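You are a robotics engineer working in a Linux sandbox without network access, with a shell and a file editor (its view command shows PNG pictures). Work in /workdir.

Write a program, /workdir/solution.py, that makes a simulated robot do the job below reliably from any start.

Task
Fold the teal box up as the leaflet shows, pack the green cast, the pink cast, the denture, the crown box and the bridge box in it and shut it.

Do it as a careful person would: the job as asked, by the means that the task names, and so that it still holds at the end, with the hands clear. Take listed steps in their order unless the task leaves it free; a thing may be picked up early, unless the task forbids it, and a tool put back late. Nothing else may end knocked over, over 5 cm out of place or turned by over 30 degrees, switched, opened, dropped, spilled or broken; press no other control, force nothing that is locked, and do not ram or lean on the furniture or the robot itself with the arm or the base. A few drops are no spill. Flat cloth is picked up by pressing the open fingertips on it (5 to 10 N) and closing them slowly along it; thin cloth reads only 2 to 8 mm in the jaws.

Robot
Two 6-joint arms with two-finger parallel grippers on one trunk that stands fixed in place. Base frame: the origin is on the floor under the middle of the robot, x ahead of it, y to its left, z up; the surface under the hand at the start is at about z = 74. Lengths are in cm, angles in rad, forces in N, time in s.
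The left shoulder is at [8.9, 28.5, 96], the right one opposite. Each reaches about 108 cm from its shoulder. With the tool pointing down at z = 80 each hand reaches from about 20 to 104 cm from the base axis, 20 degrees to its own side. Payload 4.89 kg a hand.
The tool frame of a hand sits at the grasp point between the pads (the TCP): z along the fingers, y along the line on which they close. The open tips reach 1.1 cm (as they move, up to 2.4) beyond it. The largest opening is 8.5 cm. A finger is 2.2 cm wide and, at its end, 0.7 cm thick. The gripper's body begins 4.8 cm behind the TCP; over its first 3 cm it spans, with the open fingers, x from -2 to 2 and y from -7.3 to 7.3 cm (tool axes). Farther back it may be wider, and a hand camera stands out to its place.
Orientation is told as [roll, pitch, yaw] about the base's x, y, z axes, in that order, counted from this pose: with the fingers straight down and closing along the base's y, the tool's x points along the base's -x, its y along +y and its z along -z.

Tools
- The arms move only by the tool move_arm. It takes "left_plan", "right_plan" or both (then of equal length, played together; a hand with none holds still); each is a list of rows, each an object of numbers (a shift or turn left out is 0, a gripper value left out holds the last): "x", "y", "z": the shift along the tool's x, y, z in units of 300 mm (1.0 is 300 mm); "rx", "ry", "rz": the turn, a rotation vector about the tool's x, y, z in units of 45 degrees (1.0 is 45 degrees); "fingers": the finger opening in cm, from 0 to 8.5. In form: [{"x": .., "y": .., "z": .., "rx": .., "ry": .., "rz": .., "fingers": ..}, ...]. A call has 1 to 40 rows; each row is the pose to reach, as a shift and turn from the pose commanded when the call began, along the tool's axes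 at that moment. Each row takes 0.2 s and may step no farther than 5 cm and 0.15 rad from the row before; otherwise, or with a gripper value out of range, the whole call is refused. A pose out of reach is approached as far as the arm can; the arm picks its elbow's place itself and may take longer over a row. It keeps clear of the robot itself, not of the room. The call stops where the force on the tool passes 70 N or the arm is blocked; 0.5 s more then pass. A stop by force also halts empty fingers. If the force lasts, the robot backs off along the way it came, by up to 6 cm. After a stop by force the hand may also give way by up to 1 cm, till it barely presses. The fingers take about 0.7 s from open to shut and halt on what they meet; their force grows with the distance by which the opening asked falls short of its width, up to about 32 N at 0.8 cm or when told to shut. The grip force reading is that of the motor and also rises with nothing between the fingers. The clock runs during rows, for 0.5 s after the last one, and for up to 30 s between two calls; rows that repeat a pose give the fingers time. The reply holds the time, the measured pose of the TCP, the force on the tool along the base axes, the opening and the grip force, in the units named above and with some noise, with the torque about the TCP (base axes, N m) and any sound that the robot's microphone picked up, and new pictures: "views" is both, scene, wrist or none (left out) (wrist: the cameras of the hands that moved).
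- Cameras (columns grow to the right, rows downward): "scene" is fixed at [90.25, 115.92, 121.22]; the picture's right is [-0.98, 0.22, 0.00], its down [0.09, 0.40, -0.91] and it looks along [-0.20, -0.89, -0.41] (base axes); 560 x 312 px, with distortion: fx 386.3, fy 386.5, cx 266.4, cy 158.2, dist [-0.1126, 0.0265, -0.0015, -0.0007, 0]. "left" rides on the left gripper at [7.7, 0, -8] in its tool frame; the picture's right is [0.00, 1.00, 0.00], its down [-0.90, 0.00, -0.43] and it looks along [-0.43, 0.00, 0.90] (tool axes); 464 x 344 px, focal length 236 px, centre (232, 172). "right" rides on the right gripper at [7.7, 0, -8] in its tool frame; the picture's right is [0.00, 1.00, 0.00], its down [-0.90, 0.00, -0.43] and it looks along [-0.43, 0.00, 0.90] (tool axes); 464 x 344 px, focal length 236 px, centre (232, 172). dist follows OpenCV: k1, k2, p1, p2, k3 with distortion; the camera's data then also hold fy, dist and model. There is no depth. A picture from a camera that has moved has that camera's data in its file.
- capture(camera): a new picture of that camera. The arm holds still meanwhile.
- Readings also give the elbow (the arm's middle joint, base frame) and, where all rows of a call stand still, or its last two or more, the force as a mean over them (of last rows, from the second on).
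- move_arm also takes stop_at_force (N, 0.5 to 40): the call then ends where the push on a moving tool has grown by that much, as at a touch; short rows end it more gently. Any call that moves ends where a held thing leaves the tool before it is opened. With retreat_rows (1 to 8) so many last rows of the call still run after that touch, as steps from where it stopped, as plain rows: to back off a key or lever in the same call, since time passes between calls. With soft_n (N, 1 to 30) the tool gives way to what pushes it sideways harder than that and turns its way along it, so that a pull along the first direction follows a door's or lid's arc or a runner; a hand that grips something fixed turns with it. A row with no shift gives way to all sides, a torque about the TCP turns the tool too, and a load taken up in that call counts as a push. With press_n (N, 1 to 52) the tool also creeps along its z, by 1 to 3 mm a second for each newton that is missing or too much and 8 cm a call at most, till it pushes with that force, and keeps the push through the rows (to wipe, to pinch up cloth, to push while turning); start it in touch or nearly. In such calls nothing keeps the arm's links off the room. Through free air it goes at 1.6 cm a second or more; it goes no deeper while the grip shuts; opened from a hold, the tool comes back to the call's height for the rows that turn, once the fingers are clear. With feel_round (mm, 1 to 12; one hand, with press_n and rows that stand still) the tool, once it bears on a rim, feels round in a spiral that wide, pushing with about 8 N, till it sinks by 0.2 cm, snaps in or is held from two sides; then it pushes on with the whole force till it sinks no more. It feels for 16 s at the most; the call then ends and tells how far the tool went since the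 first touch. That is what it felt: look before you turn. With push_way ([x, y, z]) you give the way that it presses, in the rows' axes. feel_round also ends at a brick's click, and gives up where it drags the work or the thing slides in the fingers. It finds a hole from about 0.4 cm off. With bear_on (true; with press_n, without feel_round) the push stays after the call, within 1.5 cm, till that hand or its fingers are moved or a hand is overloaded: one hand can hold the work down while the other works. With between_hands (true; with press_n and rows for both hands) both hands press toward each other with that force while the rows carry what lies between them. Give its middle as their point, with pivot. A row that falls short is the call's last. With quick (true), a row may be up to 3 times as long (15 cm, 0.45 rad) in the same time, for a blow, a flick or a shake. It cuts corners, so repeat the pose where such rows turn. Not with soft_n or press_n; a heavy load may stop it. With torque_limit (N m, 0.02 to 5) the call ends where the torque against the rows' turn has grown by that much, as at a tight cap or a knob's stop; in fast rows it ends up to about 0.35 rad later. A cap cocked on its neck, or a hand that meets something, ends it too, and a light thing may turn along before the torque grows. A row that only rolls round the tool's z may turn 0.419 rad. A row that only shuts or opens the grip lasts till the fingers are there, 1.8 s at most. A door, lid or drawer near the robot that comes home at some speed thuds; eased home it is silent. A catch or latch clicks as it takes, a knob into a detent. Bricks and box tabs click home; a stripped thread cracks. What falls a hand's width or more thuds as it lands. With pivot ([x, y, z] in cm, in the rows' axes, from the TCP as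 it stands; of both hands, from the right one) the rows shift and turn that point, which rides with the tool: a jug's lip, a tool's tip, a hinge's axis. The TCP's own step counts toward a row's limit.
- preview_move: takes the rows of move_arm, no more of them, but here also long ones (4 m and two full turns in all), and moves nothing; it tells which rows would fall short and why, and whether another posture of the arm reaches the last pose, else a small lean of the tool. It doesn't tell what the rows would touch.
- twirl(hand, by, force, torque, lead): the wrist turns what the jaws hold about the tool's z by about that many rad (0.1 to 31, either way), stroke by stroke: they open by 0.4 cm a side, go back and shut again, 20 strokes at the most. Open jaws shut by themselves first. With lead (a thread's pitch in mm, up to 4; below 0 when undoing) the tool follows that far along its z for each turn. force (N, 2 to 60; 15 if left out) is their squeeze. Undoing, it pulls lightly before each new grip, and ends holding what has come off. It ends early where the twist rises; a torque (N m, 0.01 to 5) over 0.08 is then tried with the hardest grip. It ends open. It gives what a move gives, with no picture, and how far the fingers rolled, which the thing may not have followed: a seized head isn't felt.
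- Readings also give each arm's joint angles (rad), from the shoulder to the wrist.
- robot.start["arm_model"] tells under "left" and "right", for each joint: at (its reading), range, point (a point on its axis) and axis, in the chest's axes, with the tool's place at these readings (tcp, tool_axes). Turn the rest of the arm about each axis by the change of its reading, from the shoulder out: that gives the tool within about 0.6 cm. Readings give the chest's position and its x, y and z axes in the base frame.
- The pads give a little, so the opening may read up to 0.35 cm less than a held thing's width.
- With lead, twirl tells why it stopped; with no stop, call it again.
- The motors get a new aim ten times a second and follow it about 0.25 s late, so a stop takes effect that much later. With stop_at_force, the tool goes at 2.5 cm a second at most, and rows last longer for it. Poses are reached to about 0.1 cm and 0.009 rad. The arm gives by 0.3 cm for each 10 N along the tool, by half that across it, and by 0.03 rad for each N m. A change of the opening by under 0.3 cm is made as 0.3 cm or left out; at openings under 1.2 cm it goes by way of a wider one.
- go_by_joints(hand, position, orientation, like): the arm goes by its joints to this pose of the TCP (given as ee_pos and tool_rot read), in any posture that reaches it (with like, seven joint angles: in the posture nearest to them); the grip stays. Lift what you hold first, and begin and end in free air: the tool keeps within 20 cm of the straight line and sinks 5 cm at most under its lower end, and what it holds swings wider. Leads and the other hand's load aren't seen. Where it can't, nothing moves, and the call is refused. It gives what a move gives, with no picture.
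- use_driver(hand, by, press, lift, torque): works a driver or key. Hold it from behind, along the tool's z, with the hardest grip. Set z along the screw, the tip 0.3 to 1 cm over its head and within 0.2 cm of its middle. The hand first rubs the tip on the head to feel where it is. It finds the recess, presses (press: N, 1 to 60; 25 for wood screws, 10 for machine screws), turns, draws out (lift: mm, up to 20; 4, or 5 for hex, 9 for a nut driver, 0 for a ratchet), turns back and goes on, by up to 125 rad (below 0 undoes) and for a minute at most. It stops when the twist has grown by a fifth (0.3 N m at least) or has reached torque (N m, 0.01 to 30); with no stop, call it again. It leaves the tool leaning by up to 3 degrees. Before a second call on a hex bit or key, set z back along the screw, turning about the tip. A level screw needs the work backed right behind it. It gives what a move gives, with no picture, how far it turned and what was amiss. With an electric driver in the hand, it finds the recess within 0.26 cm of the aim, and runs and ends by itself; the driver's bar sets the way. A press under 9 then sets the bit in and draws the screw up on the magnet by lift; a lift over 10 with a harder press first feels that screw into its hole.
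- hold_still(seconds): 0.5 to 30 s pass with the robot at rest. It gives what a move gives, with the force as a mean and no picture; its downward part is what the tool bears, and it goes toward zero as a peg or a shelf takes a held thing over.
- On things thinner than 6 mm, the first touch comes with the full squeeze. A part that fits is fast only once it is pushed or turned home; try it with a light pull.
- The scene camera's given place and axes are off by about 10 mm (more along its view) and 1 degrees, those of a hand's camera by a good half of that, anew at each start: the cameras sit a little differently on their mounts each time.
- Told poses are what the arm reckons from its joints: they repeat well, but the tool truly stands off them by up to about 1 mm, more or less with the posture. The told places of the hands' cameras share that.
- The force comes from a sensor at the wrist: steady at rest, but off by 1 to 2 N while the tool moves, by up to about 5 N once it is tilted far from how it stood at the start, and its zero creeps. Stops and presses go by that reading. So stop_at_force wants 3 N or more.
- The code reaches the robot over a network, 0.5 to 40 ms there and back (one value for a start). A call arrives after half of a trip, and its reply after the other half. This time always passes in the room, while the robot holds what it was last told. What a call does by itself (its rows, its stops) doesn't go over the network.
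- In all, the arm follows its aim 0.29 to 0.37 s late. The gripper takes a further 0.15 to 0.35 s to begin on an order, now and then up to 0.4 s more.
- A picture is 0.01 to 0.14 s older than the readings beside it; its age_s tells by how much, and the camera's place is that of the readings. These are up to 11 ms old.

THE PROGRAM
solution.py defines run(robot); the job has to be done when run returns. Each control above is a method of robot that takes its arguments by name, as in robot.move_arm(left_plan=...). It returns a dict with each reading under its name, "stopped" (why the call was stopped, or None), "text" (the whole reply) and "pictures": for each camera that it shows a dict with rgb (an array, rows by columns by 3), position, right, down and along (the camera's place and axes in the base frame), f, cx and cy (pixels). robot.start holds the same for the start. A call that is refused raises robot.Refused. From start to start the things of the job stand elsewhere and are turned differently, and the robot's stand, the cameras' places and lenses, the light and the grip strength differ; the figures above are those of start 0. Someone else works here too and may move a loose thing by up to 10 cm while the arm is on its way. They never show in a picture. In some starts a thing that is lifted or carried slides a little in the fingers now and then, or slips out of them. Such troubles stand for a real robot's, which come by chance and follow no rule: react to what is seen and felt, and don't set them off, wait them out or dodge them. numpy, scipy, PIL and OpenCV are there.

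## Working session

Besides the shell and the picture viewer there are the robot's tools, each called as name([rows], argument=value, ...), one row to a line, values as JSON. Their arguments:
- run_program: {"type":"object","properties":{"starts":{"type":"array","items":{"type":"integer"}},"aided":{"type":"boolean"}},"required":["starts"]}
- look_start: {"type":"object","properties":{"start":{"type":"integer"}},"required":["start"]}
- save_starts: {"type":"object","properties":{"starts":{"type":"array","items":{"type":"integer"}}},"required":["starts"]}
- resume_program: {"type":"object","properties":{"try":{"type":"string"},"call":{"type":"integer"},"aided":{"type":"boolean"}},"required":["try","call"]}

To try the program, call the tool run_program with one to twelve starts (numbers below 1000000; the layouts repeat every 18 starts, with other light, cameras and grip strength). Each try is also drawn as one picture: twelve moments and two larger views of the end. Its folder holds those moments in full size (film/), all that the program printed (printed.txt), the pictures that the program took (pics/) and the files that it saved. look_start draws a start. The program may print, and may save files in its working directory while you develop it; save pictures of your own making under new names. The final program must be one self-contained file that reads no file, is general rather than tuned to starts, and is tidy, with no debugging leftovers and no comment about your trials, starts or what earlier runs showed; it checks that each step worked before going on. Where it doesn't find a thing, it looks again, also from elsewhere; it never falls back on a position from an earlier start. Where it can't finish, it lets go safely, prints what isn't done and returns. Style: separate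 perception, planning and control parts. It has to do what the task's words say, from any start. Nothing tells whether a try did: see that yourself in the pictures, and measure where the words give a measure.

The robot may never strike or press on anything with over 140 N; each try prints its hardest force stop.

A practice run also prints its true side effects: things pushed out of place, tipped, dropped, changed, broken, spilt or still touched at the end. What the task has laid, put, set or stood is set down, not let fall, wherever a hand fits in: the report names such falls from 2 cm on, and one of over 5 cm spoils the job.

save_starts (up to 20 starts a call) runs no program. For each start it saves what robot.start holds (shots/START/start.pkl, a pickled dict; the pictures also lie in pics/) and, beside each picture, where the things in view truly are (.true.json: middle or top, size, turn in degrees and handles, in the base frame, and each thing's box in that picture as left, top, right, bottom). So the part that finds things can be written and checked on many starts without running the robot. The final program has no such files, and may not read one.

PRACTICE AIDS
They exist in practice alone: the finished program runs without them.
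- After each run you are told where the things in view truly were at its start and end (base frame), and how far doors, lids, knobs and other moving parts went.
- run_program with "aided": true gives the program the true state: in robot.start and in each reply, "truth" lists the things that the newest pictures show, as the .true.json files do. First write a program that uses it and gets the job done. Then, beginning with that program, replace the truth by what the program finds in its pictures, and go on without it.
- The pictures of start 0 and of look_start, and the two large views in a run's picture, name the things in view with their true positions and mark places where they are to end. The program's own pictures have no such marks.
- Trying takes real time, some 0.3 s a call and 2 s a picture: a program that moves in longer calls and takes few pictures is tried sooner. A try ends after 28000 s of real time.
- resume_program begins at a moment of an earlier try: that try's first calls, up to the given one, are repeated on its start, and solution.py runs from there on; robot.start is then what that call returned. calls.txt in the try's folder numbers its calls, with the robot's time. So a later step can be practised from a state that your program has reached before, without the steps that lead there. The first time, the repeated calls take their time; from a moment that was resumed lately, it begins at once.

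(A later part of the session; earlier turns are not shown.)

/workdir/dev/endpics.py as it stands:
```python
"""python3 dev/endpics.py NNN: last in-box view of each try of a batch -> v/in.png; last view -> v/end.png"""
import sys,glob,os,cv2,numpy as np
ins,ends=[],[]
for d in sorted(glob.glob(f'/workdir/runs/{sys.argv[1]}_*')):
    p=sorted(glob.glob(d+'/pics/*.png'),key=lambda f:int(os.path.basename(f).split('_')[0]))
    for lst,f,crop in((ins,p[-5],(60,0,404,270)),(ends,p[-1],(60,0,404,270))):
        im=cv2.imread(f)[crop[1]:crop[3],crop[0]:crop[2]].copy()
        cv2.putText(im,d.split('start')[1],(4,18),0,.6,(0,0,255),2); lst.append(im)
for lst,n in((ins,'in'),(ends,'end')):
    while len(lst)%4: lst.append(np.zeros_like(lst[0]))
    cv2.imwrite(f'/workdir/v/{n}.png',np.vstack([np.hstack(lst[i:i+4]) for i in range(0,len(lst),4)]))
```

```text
truly, parts that move: teal box left side turns from 90 (shut) to 0 (open) degrees: 0 at the start, 0 to 156.7 on the way, 90.2 at the end; teal box left back ear turns from 90 (shut) to 0 (open) degrees: 0 at the start, -64.7 to 148 on the way, 86.3 at the end; teal box left front ear turns from 90 (shut) to 0 (open) degrees: -0 at the start, -64.7 to 144.2 on the way, 89.6 at the end; teal box inner wall turns from 90 (shut) to 0 (open) degrees: -0 at the start, -0 to 108.7 on the way, 88.9 at the end; teal box left lid wing turns from 90 (shut) to 0 (open) degrees: 0 at the start, 0 to 7.2 on the way, 0.4 at the end; teal box wall top turns from 90 (shut) to 0 (open) degrees: -0 at the start, -0 to 98.5 on the way, 90.3 at the end; teal box front wall turns from 90 (shut) to 0 (open) degrees: -0 at the start, -0 to 90.8 on the way, 89.5 at the end; teal box back wall turns from 90 (shut) to 0 (open) degrees: -0 at the start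, -0 to 1.5 on the way, 0.2 at the end
Stopped: could not fold the lid's wings.
Not done: folding the box, packing, shutting the box. Not packed: green cast, pink cast, denture, crown box, bridge box.

start 407: the program ran to its end; ended at 902 s after 446 calls; force stops 0; side effects: none; picture: runs/077_start407/film.png
truly, at the start (base frame, cm): teal box middle [81.5, 23.2, 74.1], turned 166.0 degrees; green cast middle [103.4, 56.0, 75.3], turned 142.0 degrees; teal box inside top [81.4, 23.1, 74.3], turned 166.0 degrees; pink cast middle [111.1, 39.9, 75.3], turned 161.0 degrees; denture middle [55.7, -3.1, 75.0], turned -20.0 degrees; crown box middle [48.5, 7.5, 75.1], turned -144.0 degrees; bridge box middle [58.4, 11.7, 75.1], turned 37.0 degrees; teal box right lid wing middle [65.1, 5.1, 74.1], turned to 0.0 degrees (shut 90.0, open 0.0); teal box lid flap middle [73.7, -7.1, 74.1], turned to 0.0 degrees (shut 90.0, open 0.0); teal box lid middle [76.1, 2.6, 74.1], turned to 0.0 degrees (shut 90.0, open 0.0); teal box right back ear middle [66.8, 15.9, 74.1], turned to 0.0 degrees (shut 90.0, open 0.0); teal box back wall middle [78.7, 12.6, 74.1], turned to -0.0 degrees (shut 90.0, open 0.0); teal box left lid wing middle [87.0, -0.6, 74.1], turned to 0.0 degrees (shut 90.0, open 0.0); teal box right side middle [69.5, 26.3, 74.1], turned to 0.0 degrees (shut 90.0, open 0.0); teal box left back ear middle [90.8, 9.7, 74.1], turned to 0.0 degrees (shut 90.0, open 0.0); teal box right front ear middle [72.2, 36.7, 74.1], turned to -0.0 degrees (shut 90.0, open 0.0)
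truly, at the end (base frame, cm): teal box left lid wing middle [48.8, 8.2, 77.8], turned to 88.2 degrees (shut 90.0, open 0.0); teal box right lid wing middle [59.9, -6.7, 77.8], turned to 88.2 degrees (shut 90.0, open 0.0); teal box left side middle [48.3, 8.3, 76.9], turned to 90.1 degrees (shut 90.0, open 0.0); teal box right side middle [59.8, -7.2, 76.9], turned to 90.2 degrees (shut 90.0, open 0.0); teal box lid middle [54.6, 1.0, 79.9], turned to 90.5 degrees (shut 90.0, open 0.0); teal box wall top middle [47.8, -4.1, 79.6], turned to 91.0 degrees (shut 90.0, open 0.0); teal box back wall middle [60.7, 5.5, 76.9], turned to 87.5 degrees (shut 90.0, open 0.0); teal box lid flap middle [48.4, -3.6, 77.9], turned to 89.0 degrees (shut 90.0, open 0.0); teal box inner wall middle [48.1, -3.9, 76.9], turned to 88.2 degrees (shut 90.0, open 0.0); teal box front wall middle [47.5, -4.3, 76.9], turned to 89.5 degrees (shut 90.0, open 0.0)
truly, parts that move: teal box right lid wing turns from 90 (shut) to 0 (open) degrees: 0 at the start, -0.8 to 110.4 on the way, 88.2 at the end; teal box lid flap turns from 90 (shut) to 0 (open) degrees: 0 at the start, -0.2 to 108.4 on the way, 89 at the end; teal box lid turns from 90 (shut) to 0 (open) degrees: 0 at the start, -0.2 to 90.5 on the way, 90.5 at the end; teal box right back ear turns from 90 (shut) to 0 (open) degrees: 0 at the start, -66 to 148.3 on the way, 89.5 at the end; teal box back wall turns from 90 (shut) to 0 (open) degrees: -0 at the start, -0 to 90.4 on the way, 87.5 at the end; teal box left lid wing turns from 90 (shut) to 0 (open) degrees: 0 at the start, 0 to 118.6 on the way, 88.2 at the end; teal box right side turns from 90 (shut) to 0 (open) degrees: 0 at the start, 0 to 157.1 on the way, 90.2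 at the end; teal box left back ear turns from 90 (shut) to 0 (open) degrees: 0 at the start, -64.1 to 147.9 on the way, 89.5 at the end
The box is folded, packed and shut.

start 408: the program ran to its end; ended at 863 s after 419 calls; force stops 0; side effects: none; picture: runs/077_start408/film.png
truly, at the start (base frame, cm): teal box middle [75.7, 22.2, 74.1], turned -31.0 degrees; green cast middle [107.9, 60.7, 75.3], turned -25.0 degrees; teal box inside top [75.8, 22.4, 74.3], turned -31.0 degrees; pink cast middle [97.4, 54.1, 75.3], turned -103.0 degrees; denture middle [66.9, -14.9, 75.0], turned 86.0 degrees; crown box middle [56.1, -1.1, 75.1], turned -161.0 degrees; bridge box middle [53.3, 10.8, 75.1], turned 155.0 degrees; teal box inner wall middle [66.8, 7.7, 74.1], turned to -0.0 degrees (shut 90.0, open 0.0); teal box wall top middle [68.4, 10.3, 74.1], turned to -0.0 degrees (shut 90.0, open 0.0); teal box left side middle [65.1, 28.7, 74.1], turned to 0.0 degrees (shut 90.0, open 0.0); teal box left back ear middle [70.7, 37.9, 74.1], turned to 0.0 degrees (shut 90.0, open 0.0); teal box front wall middle [70.0, 12.9, 74.1], turned to -0.0 degrees (shut 90.0, open 0.0); teal box left front ear middle [59.5, 19.5, 74.1], turned to -0.0 degrees (shut 90.0, open 0.0); teal box right front ear middle [80.7, 6.6, 74.1], turned to -0.0 degrees (shut 90.0, open 0.0); teal box left lid wing middle [77.3, 46.6, 74.1], turned to 0.0 degrees (shut 90.0, open 0.0)
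truly, at the end (base frame, cm): teal box left lid wing middle [48.1, 7.7, 77.7], turned to 88.1 degrees (shut 90.0, open 0.0); teal box right lid wing middle [59.4, -7.0, 77.7], turned to 88.2 degrees (shut 90.0, open 0.0); teal box left side middle [47.6, 7.8, 76.9], turned to 89.9 degrees (shut 90.0, open 0.0); teal box right side middle [59.3, -7.5, 76.9], turned to 90.2 degrees (shut 90.0, open 0.0); teal box lid middle [54.0, 0.6, 79.8], turned to 91.3 degrees (shut 90.0, open 0.0); teal box wall top middle [47.2, -4.6, 79.7], turned to 90.2 degrees (shut 90.0, open 0.0); teal box back wall middle [60.0, 5.2, 76.9], turned to 87.6 degrees (shut 90.0, open 0.0); teal box lid flap middle [47.9, -4.1, 77.6], turned to 88.3 degrees (shut 90.0, open 0.0); teal box inner wall middle [47.5, -4.4, 76.9], turned to 89.0 degrees (shut 90.0, open 0.0); teal box front wall middle [47.0, -4.8, 76.9], turned to 89.5 degrees (shut 90.0, open 0.0)
truly, parts that move: teal box inner wall turns from 90 (shut) to 0 (open) degrees: -0 at the start, -0 to 108.8 on the way, 89 at the end; teal box wall top turns from 90 (shut) to 0 (open) degrees: -0 at the start, -0 to 98.5 on the way, 90.2 at the end; teal box left side turns from 90 (shut) to 0 (open) degrees: 0 at the start, 0 to 157.2 on the way, 89.9 at the end; teal box left back ear turns from 90 (shut) to 0 (open) degrees: 0 at the start, -66.1 to 146.9 on the way, 89.5 at the end; teal box front wall turns from 90 (shut) to 0 (open) degrees: -0 at the start, -0 to 90.8 on the way, 89.5 at the end; teal box left front ear turns from 90 (shut) to 0 (open) degrees: -0 at the start, -66.2 to 143.4 on the way, 89.6 at the end; teal box right front ear turns from 90 (shut) to 0 (open) degrees: -0 at the start, -68.2 to 143.2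 on the way, 89.6 at the end; teal box left lid wing turns from 90 (shut) to 0 (open) degrees: 0 at the start, 0 to 119.7 on the way, 88.1 at the end
The box is folded, packed and shut.

start 409: the program ran to its end; ended at 880 s after 429 calls; force stops 0; side effects: none; picture: runs/077_start409/film.png
truly, at the start (base frame, cm): teal box middle [76.1, 22.6, 74.1], turned -17.0 degrees; green cast middle [106.1, 62.8, 75.3], turned 62.0 degrees; teal box inside top [76.1, 22.7, 74.3], turned -17.0 degrees; pink cast middle [99.4, 53.7, 75.3], turned -60.0 degrees; denture middle [56.0, -14.4, 75.0], turned -77.0 degrees; crown box middle [51.5, 15.8, 75.1], turned -12.0 degrees; bridge box middle [52.1, 1.2, 75.1], turned 165.0 degrees; teal box left lid wing middle [71.7, 46.6, 74.1], turned to 0.0 degrees (shut 90.0, open 0.0); teal box left back ear middle [67.4, 36.5, 74.1], turned to 0.0 degrees (shut 90.0, open 0.0); teal box inner wall middle [71.0, 6.3, 74.1], turned to -0.0 degrees (shut 90.0, open 0.0); teal box lid middle [82.4, 42.9, 74.1], turned to -0.0 degrees (shut 90.0, open 0.0); teal box wall top middle [71.9, 9.2, 74.1], turned to -0.0 degrees (shut 90.0, open 0.0); teal box left side middle [64.2, 26.2, 74.1], turned to 0.0 degrees (shut 90.0, open 0.0); teal box back wall middle [79.3, 33.0, 74.1], turned to -0.0 degrees (shut 90.0, open 0.0); teal box left front ear middle [61.0, 16.0, 74.1], turned to -0.0 degrees (shut 90.0, open 0.0); teal box lid flap middle [85.3, 52.4, 74.1], turned to 0.0 degrees (shut 90.0, open 0.0)
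truly, at the end (base frame, cm): teal box left lid wing middle [49.2, 8.0, 77.8], turned to 88.1 degrees (shut 90.0, open 0.0); teal box right lid wing middle [60.5, -6.7, 77.8], turned to 88.2 degrees (shut 90.0, open 0.0); teal box left side middle [48.7, 8.1, 76.9], turned to 90.0 degrees (shut 90.0, open 0.0); teal box right side middle [60.5, -7.2, 76.9], turned to 90.0 degrees (shut 90.0, open 0.0); teal box lid middle [55.2, 0.9, 79.9], turned to 90.7 degrees (shut 90.0, open 0.0); teal box wall top middle [48.4, -4.4, 79.7], turned to 89.6 degrees (shut 90.0, open 0.0); teal box back wall middle [61.2, 5.5, 76.9], turned to 87.6 degrees (shut 90.0, open 0.0); teal box lid flap middle [49.0, -3.9, 77.8], turned to 88.8 degrees (shut 90.0, open 0.0); teal box inner wall middle [48.7, -4.1, 76.9], turned to 89.6 degrees (shut 90.0, open 0.0); teal box front wall middle [48.1, -4.6, 76.9], turned to 89.5 degrees (shut 90.0, open 0.0)
truly, parts that move: teal box left lid wing turns from 90 (shut) to 0 (open) degrees: 0 at the start, 0 to 119.1 on the way, 88.1 at the end; teal box left back ear turns from 90 (shut) to 0 (open) degrees: 0 at the start, -64.6 to 148.8 on the way, 89.5 at the end; teal box inner wall turns from 90 (shut) to 0 (open) degrees: -0 at the start, -0 to 109 on the way, 89.6 at the end; teal box lid turns from 90 (shut) to 0 (open) degrees: -0 at the start, -0.1 to 90.7 on the way, 90.7 at the end; teal box wall top turns from 90 (shut) to 0 (open) degrees: -0 at the start, -0 to 98.4 on the way, 89.6 at the end; teal box left side turns from 90 (shut) to 0 (open) degrees: 0 at the start, 0 to 156.7 on the way, 90 at the end; teal box back wall turns from 90 (shut) to 0 (open) degrees: -0 at the start, -0 to 90.4 on the way, 87.6 at the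 end; teal box left front ear turns from 90 (shut) to 0 (open) degrees: -0 at the start, -64.7 to 142.6 on the way, 89.6 at the end
The box is folded, packed and shut.

start 410: the program ran to its end; ended at 825 s after 408 calls; force stops 0; side effects: none; picture: runs/077_start410/film.png
truly, at the start (base frame, cm): teal box middle [77.0, 29.7, 74.1], turned -57.0 degrees; green cast middle [89.0, 60.5, 75.3], turned 85.0 degrees; teal box inside top [77.2, 29.8, 74.3], turned -57.0 degrees; pink cast middle [109.8, 59.7, 75.3], turned 74.0 degrees; denture middle [68.6, -4.7, 75.0], turned -116.0 degrees; crown box middle [53.1, 5.2, 75.1], turned 60.0 degrees; bridge box middle [49.9, -2.9, 75.1], turned 165.0 degrees; teal box right front ear middle [74.7, 13.4, 74.1], turned to -0.0 degrees (shut 90.0, open 0.0); teal box inner wall middle [62.7, 20.4, 74.1], turned to -0.0 degrees (shut 90.0, open 0.0); teal box wall top middle [65.2, 22.1, 74.1], turned to -0.0 degrees (shut 90.0, open 0.0); teal box left front ear middle [61.2, 34.2, 74.1], turned to -0.0 degrees (shut 90.0, open 0.0); teal box front wall middle [67.8, 23.7, 74.1], turned to -0.0 degrees (shut 90.0, open 0.0); teal box left side middle [70.3, 40.1, 74.1], turned to 0.0 degrees (shut 90.0, open 0.0); teal box right side middle [83.8, 19.2, 74.1], turned to 0.0 degrees (shut 90.0, open 0.0); leaflet middle [102.5, 1.5, 87.3], turned -137.0 degrees; teal box left back ear middle [79.3, 45.9, 74.1], turned to 0.0 degrees (shut 90.0, open 0.0)
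truly, at the end (base frame, cm): teal box left lid wing middle [48.1, 12.6, 77.7], turned to 88.2 degrees (shut 90.0, open 0.0); teal box right lid wing middle [57.0, -3.6, 77.7], turned to 88.2 degrees (shut 90.0, open 0.0); teal box left side middle [47.6, 12.8, 76.9], turned to 90.1 degrees (shut 90.0, open 0.0); teal box right side middle [56.9, -4.1, 76.9], turned to 90.0 degrees (shut 90.0, open 0.0); teal box lid middle [52.9, 4.7, 79.8], turned to 91.3 degrees (shut 90.0, open 0.0); teal box wall top middle [45.3, 0.5, 79.6], turned to 90.9 degrees (shut 90.0, open 0.0); teal box back wall middle [59.5, 8.3, 76.9], turned to 87.6 degrees (shut 90.0, open 0.0); teal box inner wall middle [45.7, 0.7, 76.9], turned to 88.3 degrees (shut 90.0, open 0.0); teal box front wall middle [45.0, 0.4, 76.9], turned to 89.5 degrees (shut 90.0, open 0.0); leaflet middle [102.5, 1.5, 87.3], turned -137.0 degrees
truly, parts that move: teal box right front ear turns from 90 (shut) to 0 (open) degrees: -0 at the start, -68.2 to 143 on the way, 89.6 at the end; teal box inner wall turns from 90 (shut) to 0 (open) degrees: -0 at the start, -0 to 108.9 on the way, 88.3 at the end; teal box wall top turns from 90 (shut) to 0 (open) degrees: -0 at the start, -0 to 98.5 on the way, 90.9 at the end; teal box left front ear turns from 90 (shut) to 0 (open) degrees: -0 at the start, -66.8 to 144.7 on the way, 89.6 at the end; teal box front wall turns from 90 (shut) to 0 (open) degrees: -0 at the start, -0 to 90.8 on the way, 89.5 at the end; teal box left side turns from 90 (shut) to 0 (open) degrees: 0 at the start, 0 to 157.4 on the way, 90.1 at the end; teal box right side turns from 90 (shut) to 0 (open) degrees: 0 at the start, 0 to 157.8 on the way, 90 at the end; teal box left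 back ear turns from 90 (shut) to 0 (open) degrees: 0 at the start, -66.8 to 148.4 on the way, 89.5 at the end
The box is folded, packed and shut.

start 411: the program ran to its end; ended at 890 s after 430 calls; force stops 0; side effects: none; picture: runs/077_start411/film.png
truly, at the start (base frame, cm): teal box middle [74.0, 20.1, 74.1], turned -16.0 degrees; green cast middle [98.4, 56.9, 75.3], turned -37.0 degrees; teal box inside top [74.1, 20.3, 74.3], turned -16.0 degrees; pink cast middle [108.8, 54.6, 75.3], turned 64.0 degrees; denture middle [78.9, -6.2, 75.0], turned 153.0 degrees; crown box middle [58.7, -13.7, 75.1], turned 165.0 degrees; bridge box middle [51.4, 6.2, 75.1], turned 32.0 degrees; teal box left lid wing middle [69.1, 44.1, 74.1], turned to 0.0 degrees (shut 90.0, open 0.0); teal box inner wall middle [69.3, 3.7, 74.1], turned to -0.0 degrees (shut 90.0, open 0.0); teal box wall top middle [70.1, 6.6, 74.1], turned to -0.0 degrees (shut 90.0, open 0.0); teal box left back ear middle [65.1, 33.9, 74.1], turned to 0.0 degrees (shut 90.0, open 0.0); teal box left front ear middle [59.1, 13.2, 74.1], turned to -0.0 degrees (shut 90.0, open 0.0); teal box front wall middle [71.0, 9.6, 74.1], turned to -0.0 degrees (shut 90.0, open 0.0); teal box lid middle [79.9, 40.6, 74.1], turned to -0.0 degrees (shut 90.0, open 0.0); teal box left side middle [62.1, 23.5, 74.1], turned to 0.0 degrees (shut 90.0, open 0.0); teal box lid flap middle [82.7, 50.2, 74.1], turned to 0.0 degrees (shut 90.0, open 0.0)
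truly, at the end (base frame, cm): teal box left lid wing middle [49.5, 8.1, 77.7], turned to 88.2 degrees (shut 90.0, open 0.0); teal box right lid wing middle [60.9, -6.5, 77.7], turned to 88.1 degrees (shut 90.0, open 0.0); teal box left side middle [49.0, 8.2, 76.9], turned to 90.0 degrees (shut 90.0, open 0.0); teal box right side middle [60.9, -7.0, 76.9], turned to 90.0 degrees (shut 90.0, open 0.0); teal box lid middle [55.5, 1.0, 79.8], turned to 91.0 degrees (shut 90.0, open 0.0); teal box wall top middle [48.8, -4.3, 79.6], turned to 90.6 degrees (shut 90.0, open 0.0); teal box back wall middle [61.4, 5.7, 76.9], turned to 87.6 degrees (shut 90.0, open 0.0); teal box lid flap middle [49.4, -3.7, 77.7], turned to 88.6 degrees (shut 90.0, open 0.0); teal box inner wall middle [49.1, -4.0, 76.9], turned to 88.7 degrees (shut 90.0, open 0.0); teal box front wall middle [48.5, -4.5, 76.9], turned to 89.5 degrees (shut 90.0, open 0.0)
truly, parts that move: teal box left lid wing turns from 90 (shut) to 0 (open) degrees: 0 at the start, 0 to 118.6 on the way, 88.2 at the end; teal box inner wall turns from 90 (shut) to 0 (open) degrees: -0 at the start, -0 to 108.3 on the way, 88.7 at the end; teal box wall top turns from 90 (shut) to 0 (open) degrees: -0 at the start, -0 to 98.4 on the way, 90.6 at the end; teal box left back ear turns from 90 (shut) to 0 (open) degrees: 0 at the start, -65 to 146.8 on the way, 89.5 at the end; teal box left front ear turns from 90 (shut) to 0 (open) degrees: -0 at the start, -65 to 144.5 on the way, 89.6 at the end; teal box front wall turns from 90 (shut) to 0 (open) degrees: -0 at the start, -0 to 90.8 on the way, 89.5 at the end; teal box lid turns from 90 (shut) to 0 (open) degrees: -0 at the start, -0.1 to 91 on the way, 91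 at the end; teal box left side turns from 90 (shut) to 0 (open) degrees: 0 at the start, 0 to 156.8 on the way, 90 at the end
The crown box has slipped out of the fingers.
The box is folded, packed and shut.
```

```bash
cd /workdir && ls runs | tail -30 && python3 dev/endpics.py 077
```

```text
073_start201
073_start202
073_start203
073_start204
073_start205
074_start206
074_start207
074_start208
074_start209
074_start210
074_start211
075_start212
075_start213
075_start214
075_start215
076_start216
076_start217
076_start218
077_start400
077_start401
077_start402
077_start403
077_start404
077_start405
077_start406
077_start407
077_start408
077_start409
077_start410
077_start411
```

```bash
cd /workdir && ls runs/077_start406 runs/077_start406/pics runs/077_start406/film && cat runs/077_start406/printed.txt && wc -l runs/077_start406/calls.txt
```

```text
runs/077_start406:
calls.txt
film
film.png
pics
printed.txt
solution.py

runs/077_start406/film:
00_0s.png
01_40s.png
02_68s.png
03_108s.png
04_141s.png
05_205s.png
06_255s.png
07_368s.png
08_461s.png
09_636s.png
10_744s.png
11_854s.png

runs/077_start406/pics:
000_left.json
000_left.png
000_right.json
000_right.png
000_scene.json
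000_scene.png
003_right.json
003_right.png
006_right.json
006_right.png
008_right.json
008_right.png
012_left.json
012_left.png
014_left.json
014_left.png
016_left.json
016_left.png
019_left.json
019_left.png
022_left.json
022_left.png
026_right.json
026_right.png
029_right.json
029_right.png
032_right.json
032_right.png
035_right.json
035_right.png
044_right.json
044_right.png
047_right.json
047_right.png
050_right.json
050_right.png
058_right.json
058_right.png
061_right.json
061_right.png
064_right.json
064_right.png
072_right.json
072_right.png
076_left.json
076_left.png
084_left.json
084_left.png
087_left.json
087_left.png
088_right.json
088_right.png
095_left.json
095_left.png
096_right.json
096_right.png
098_left.json
098_left.png
099_right.json
099_right.png
106_left.json
106_left.png
107_right.json
107_right.png
110_left.json
110_left.png
111_right.json
111_right.png
118_left.json
118_left.png
119_right.json
119_right.png
121_left.json
121_left.png
122_right.json
122_right.png
129_left.json
129_left.png
130_right.json
130_right.png
135_left.json
135_left.png
137_left.json
137_left.png
140_left.json
140_left.png
147_left.json
147_left.png
150_left.json
150_left.png
153_left.json
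153_left.png
160_left.json
160_left.png
162_left.json
162_left.png
164_left.json
164_left.png
168_left.json
168_left.png
174_left.json
174_left.png
177_left.json
177_left.png
180_left.json
180_left.png
187_left.json
187_left.png
190_left.json
190_left.png
191_right.json
191_right.png
192_left.json
192_left.png
193_right.json
193_right.png
210_left.json
210_left.png
211_right.json
211_right.png
228_left.json
228_left.png
229_right.json
229_right.png
242_left.json
242_left.png
243_right.json
243_right.png
256_left.json
256_left.png
257_right.json
257_right.png
274_left.json
274_left.png
275_right.json
275_right.png
305_left.json
305_left.png
306_right.json
306_right.png
319_left.json
319_left.png
320_right.json
320_right.png
333_left.json
333_left.png
334_right.json
334_right.png
361_left.json
361_left.png
362_right.json
362_right.png
389_left.json
389_left.png
390_right.json
390_right.png
416_left.json
416_left.png
417_right.json
417_right.png
444_left.json
444_left.png
445_right.json
445_right.png
Stopped: could not fold the lid's wings.
Not done: folding the box, packing, shutting the box. Not packed: green cast, pink cast, denture, crown box, bridge box.
398 runs/077_start406/calls.txt
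```

View /workdir/dev/v/in.png

```text
The path /workdir/dev/v/in.png does not exist. Please provide a valid path.
```

View /workdir/dev/v/end.png

```text
The path /workdir/dev/v/end.png does not exist. Please provide a valid path.
```

```bash
cd /workdir && sed -n 300,398p runs/077_start406/calls.txt | cut -c1-220
```

```text
300 601.8 s move_arm
301 607.9 s move_arm
302 611.6 s move_arm
303 612.5 s move_arm
304 613.4 s move_arm
305 616.4 s move_arm
306 618.7 s move_arm
307 624.5 s move_arm
308 628.2 s move_arm
309 632.1 s move_arm
310 636.1 s move_arm
311 637.2 s move_arm
312 638.1 s move_arm
313 639.0 s move_arm
314 641.6 s move_arm
315 641.6 s capture
316 641.7 s capture
317 645.1 s move_arm
318 647.0 s move_arm
319 650.1 s move_arm
320 651.8 s move_arm
321 653.5 s move_arm
322 654.7 s move_arm
323 656.0 s move_arm
324 659.7 s move_arm
325 666.1 s move_arm
326 669.7 s move_arm
327 675.8 s move_arm
328 679.5 s move_arm
329 680.4 s move_arm
330 681.2 s move_arm
331 684.3 s move_arm
332 686.5 s move_arm
333 692.4 s move_arm
334 696.1 s move_arm
335 700.0 s move_arm
336 703.8 s move_arm
337 704.9 s move_arm
338 705.8 s move_arm
339 706.6 s move_arm
340 709.3 s move_arm
341 709.3 s capture
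342 709.3 s capture
343 712.4 s move_arm
344 714.3 s move_arm
345 717.4 s move_arm
346 719.7 s move_arm
347 721.4 s move_arm
348 722.7 s move_arm
349 723.9 s move_arm
350 727.6 s move_arm
351 734.1 s move_arm
352 737.7 s move_arm
353 743.8 s move_arm
354 748.3 s move_arm
355 749.2 s move_arm
356 750.1 s move_arm
357 753.2 s move_arm
358 755.4 s move_arm
359 761.3 s move_arm
360 765.0 s move_arm
361 768.9 s move_arm
362 772.9 s move_arm
363 774.0 s move_arm
364 774.8 s move_arm
365 775.7 s move_arm
366 779.3 s move_arm
367 779.3 s capture
368 779.3 s capture
369 782.5 s move_arm
370 784.3 s move_arm
371 787.5 s move_arm
372 789.2 s move_arm
373 790.8 s move_arm
374 792.1 s move_arm
375 793.4 s move_arm
376 797.2 s move_arm
377 803.6 s move_arm
378 807.3 s move_arm
379 813.4 s move_arm
380 817.2 s move_arm
381 818.1 s move_arm
382 819.0 s move_arm
383 822.0 s move_arm
384 824.3 s move_arm
385 830.2 s move_arm
386 833.9 s move_arm
387 837.5 s move_arm
388 841.6 s move_arm
389 842.6 s move_arm
390 843.5 s move_arm
391 844.4 s move_arm
392 847.0 s move_arm
393 847.0 s capture
394 847.1 s capture
395 850.5 s move_arm
396 852.7 s move_arm
397 853.6 s move_arm
398 854.4 s move_arm
```

```bash
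cd /workdir && cat dev/endpics.py; ls -la dev/v v 2>/dev/null | tail -20; ls; ls dev
```

```text
"""python3 dev/endpics.py NNN: last in-box view of each try of a batch -> v/in.png; last view -> v/end.png"""
import sys,glob,os,cv2,numpy as np
ins,ends=[],[]
for d in sorted(glob.glob(f'/workdir/runs/{sys.argv[1]}_*')):
    p=sorted(glob.glob(d+'/pics/*.png'),key=lambda f:int(os.path.basename(f).split('_')[0]))
    for lst,f,crop in((ins,p[-5],(60,0,404,270)),(ends,p[-1],(60,0,404,270))):
        im=cv2.imread(f)[crop[1]:crop[3],crop[0]:crop[2]].copy()
        cv2.putText(im,d.split('start')[1],(4,18),0,.6,(0,0,255),2); lst.append(im)
for lst,n in((ins,'in'),(ends,'end')):
    while len(lst)%4: lst.append(np.zeros_like(lst[0]))
    cv2.imwrite(f'/workdir/v/{n}.png',np.vstack([np.hstack(lst[i:i+4]) for i in range(0,len(lst),4)]))
dev/v:
total 504
drwxr-xr-x 2 agent agent   4096 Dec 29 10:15 .
drwxr-xr-x 9 agent agent   4096 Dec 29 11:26 ..
-rw-r--r-- 1 agent agent 504486 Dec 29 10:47 a.png

v:
total 13204
drwxr-xr-x 2 agent agent    4096 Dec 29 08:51 .
drwxr-xr-x 8 agent agent    4096 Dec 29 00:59 ..
-rw-r--r-- 1 agent agent  734043 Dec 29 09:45 a.png
-rw-r--r-- 1 agent agent 2895601 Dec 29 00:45 b.png
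-rw-r--r-- 1 agent agent 1458920 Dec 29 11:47 end.png
-rw-r--r-- 1 agent agent 1629211 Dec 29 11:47 in.png
-rw-r--r-- 1 agent agent 2580527 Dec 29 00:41 m0.png
-rw-r--r-- 1 agent agent 2530679 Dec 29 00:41 m1.png
-rw-r--r-- 1 agent agent 1667273 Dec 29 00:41 s0.png
dev
leaf.py
mont.py
pics
runs
shots
solution.py
start0
tr.py
v
_tail.py
aid.py
benches.pkl
blobs.pkl
build.py
cams.pkl
cams.py
chk1.py
chk2.py
chk3.py
chk4.py
chk5.py
chk6.py
chk7.py
drift.py
e1.py
e2.py
e3.py
e4.py
e5.py
e6.py
e7.py
ed.py
endpics.py
f.sh
fold.py
fold2.py
go.py
h.py
kin.py
layout.py
lib.py
lib0.py
map.npy
map2.py
mg.py
mosaic.py
mounts.pkl
o.sh
off.py
p2.py
p3.py
pack.py
q1.py
q2.py
q3.py
q4.py
q5.py
q6.py
q7.py
q8.py
q9.py
r1.py
r2.py
r3.py
r4.py
r5.py
r6.py
r7.py
r8.py
r9.py
rect.py
s1.py
s2.py
s3.py
slides.py
solution_v1.py
solution_v2.py
solution_v3.py
src
src_old1
src_old2
src_old3
src_old4
src_old5
t1.py
t10.py
t11.py
t12.py
t13.py
t2.py
t3.py
t4.py
t5.py
t6.py
t7.py
t8.py
t9.py
tabs.py
u1.py
u2.py
u3.py
v
v1.py
v2.py
v3.py
v4.py
v5.py
v6.py
v7.py
w1.py
w10.py
w2.py
w3.py
w4.py
w5.py
w6.py
w7.py
w8.py
w9.py
x1.py
x2.py
x3.py
x4.py
x5.py
x6.py
x7.py
x8.py
zoom.py
```

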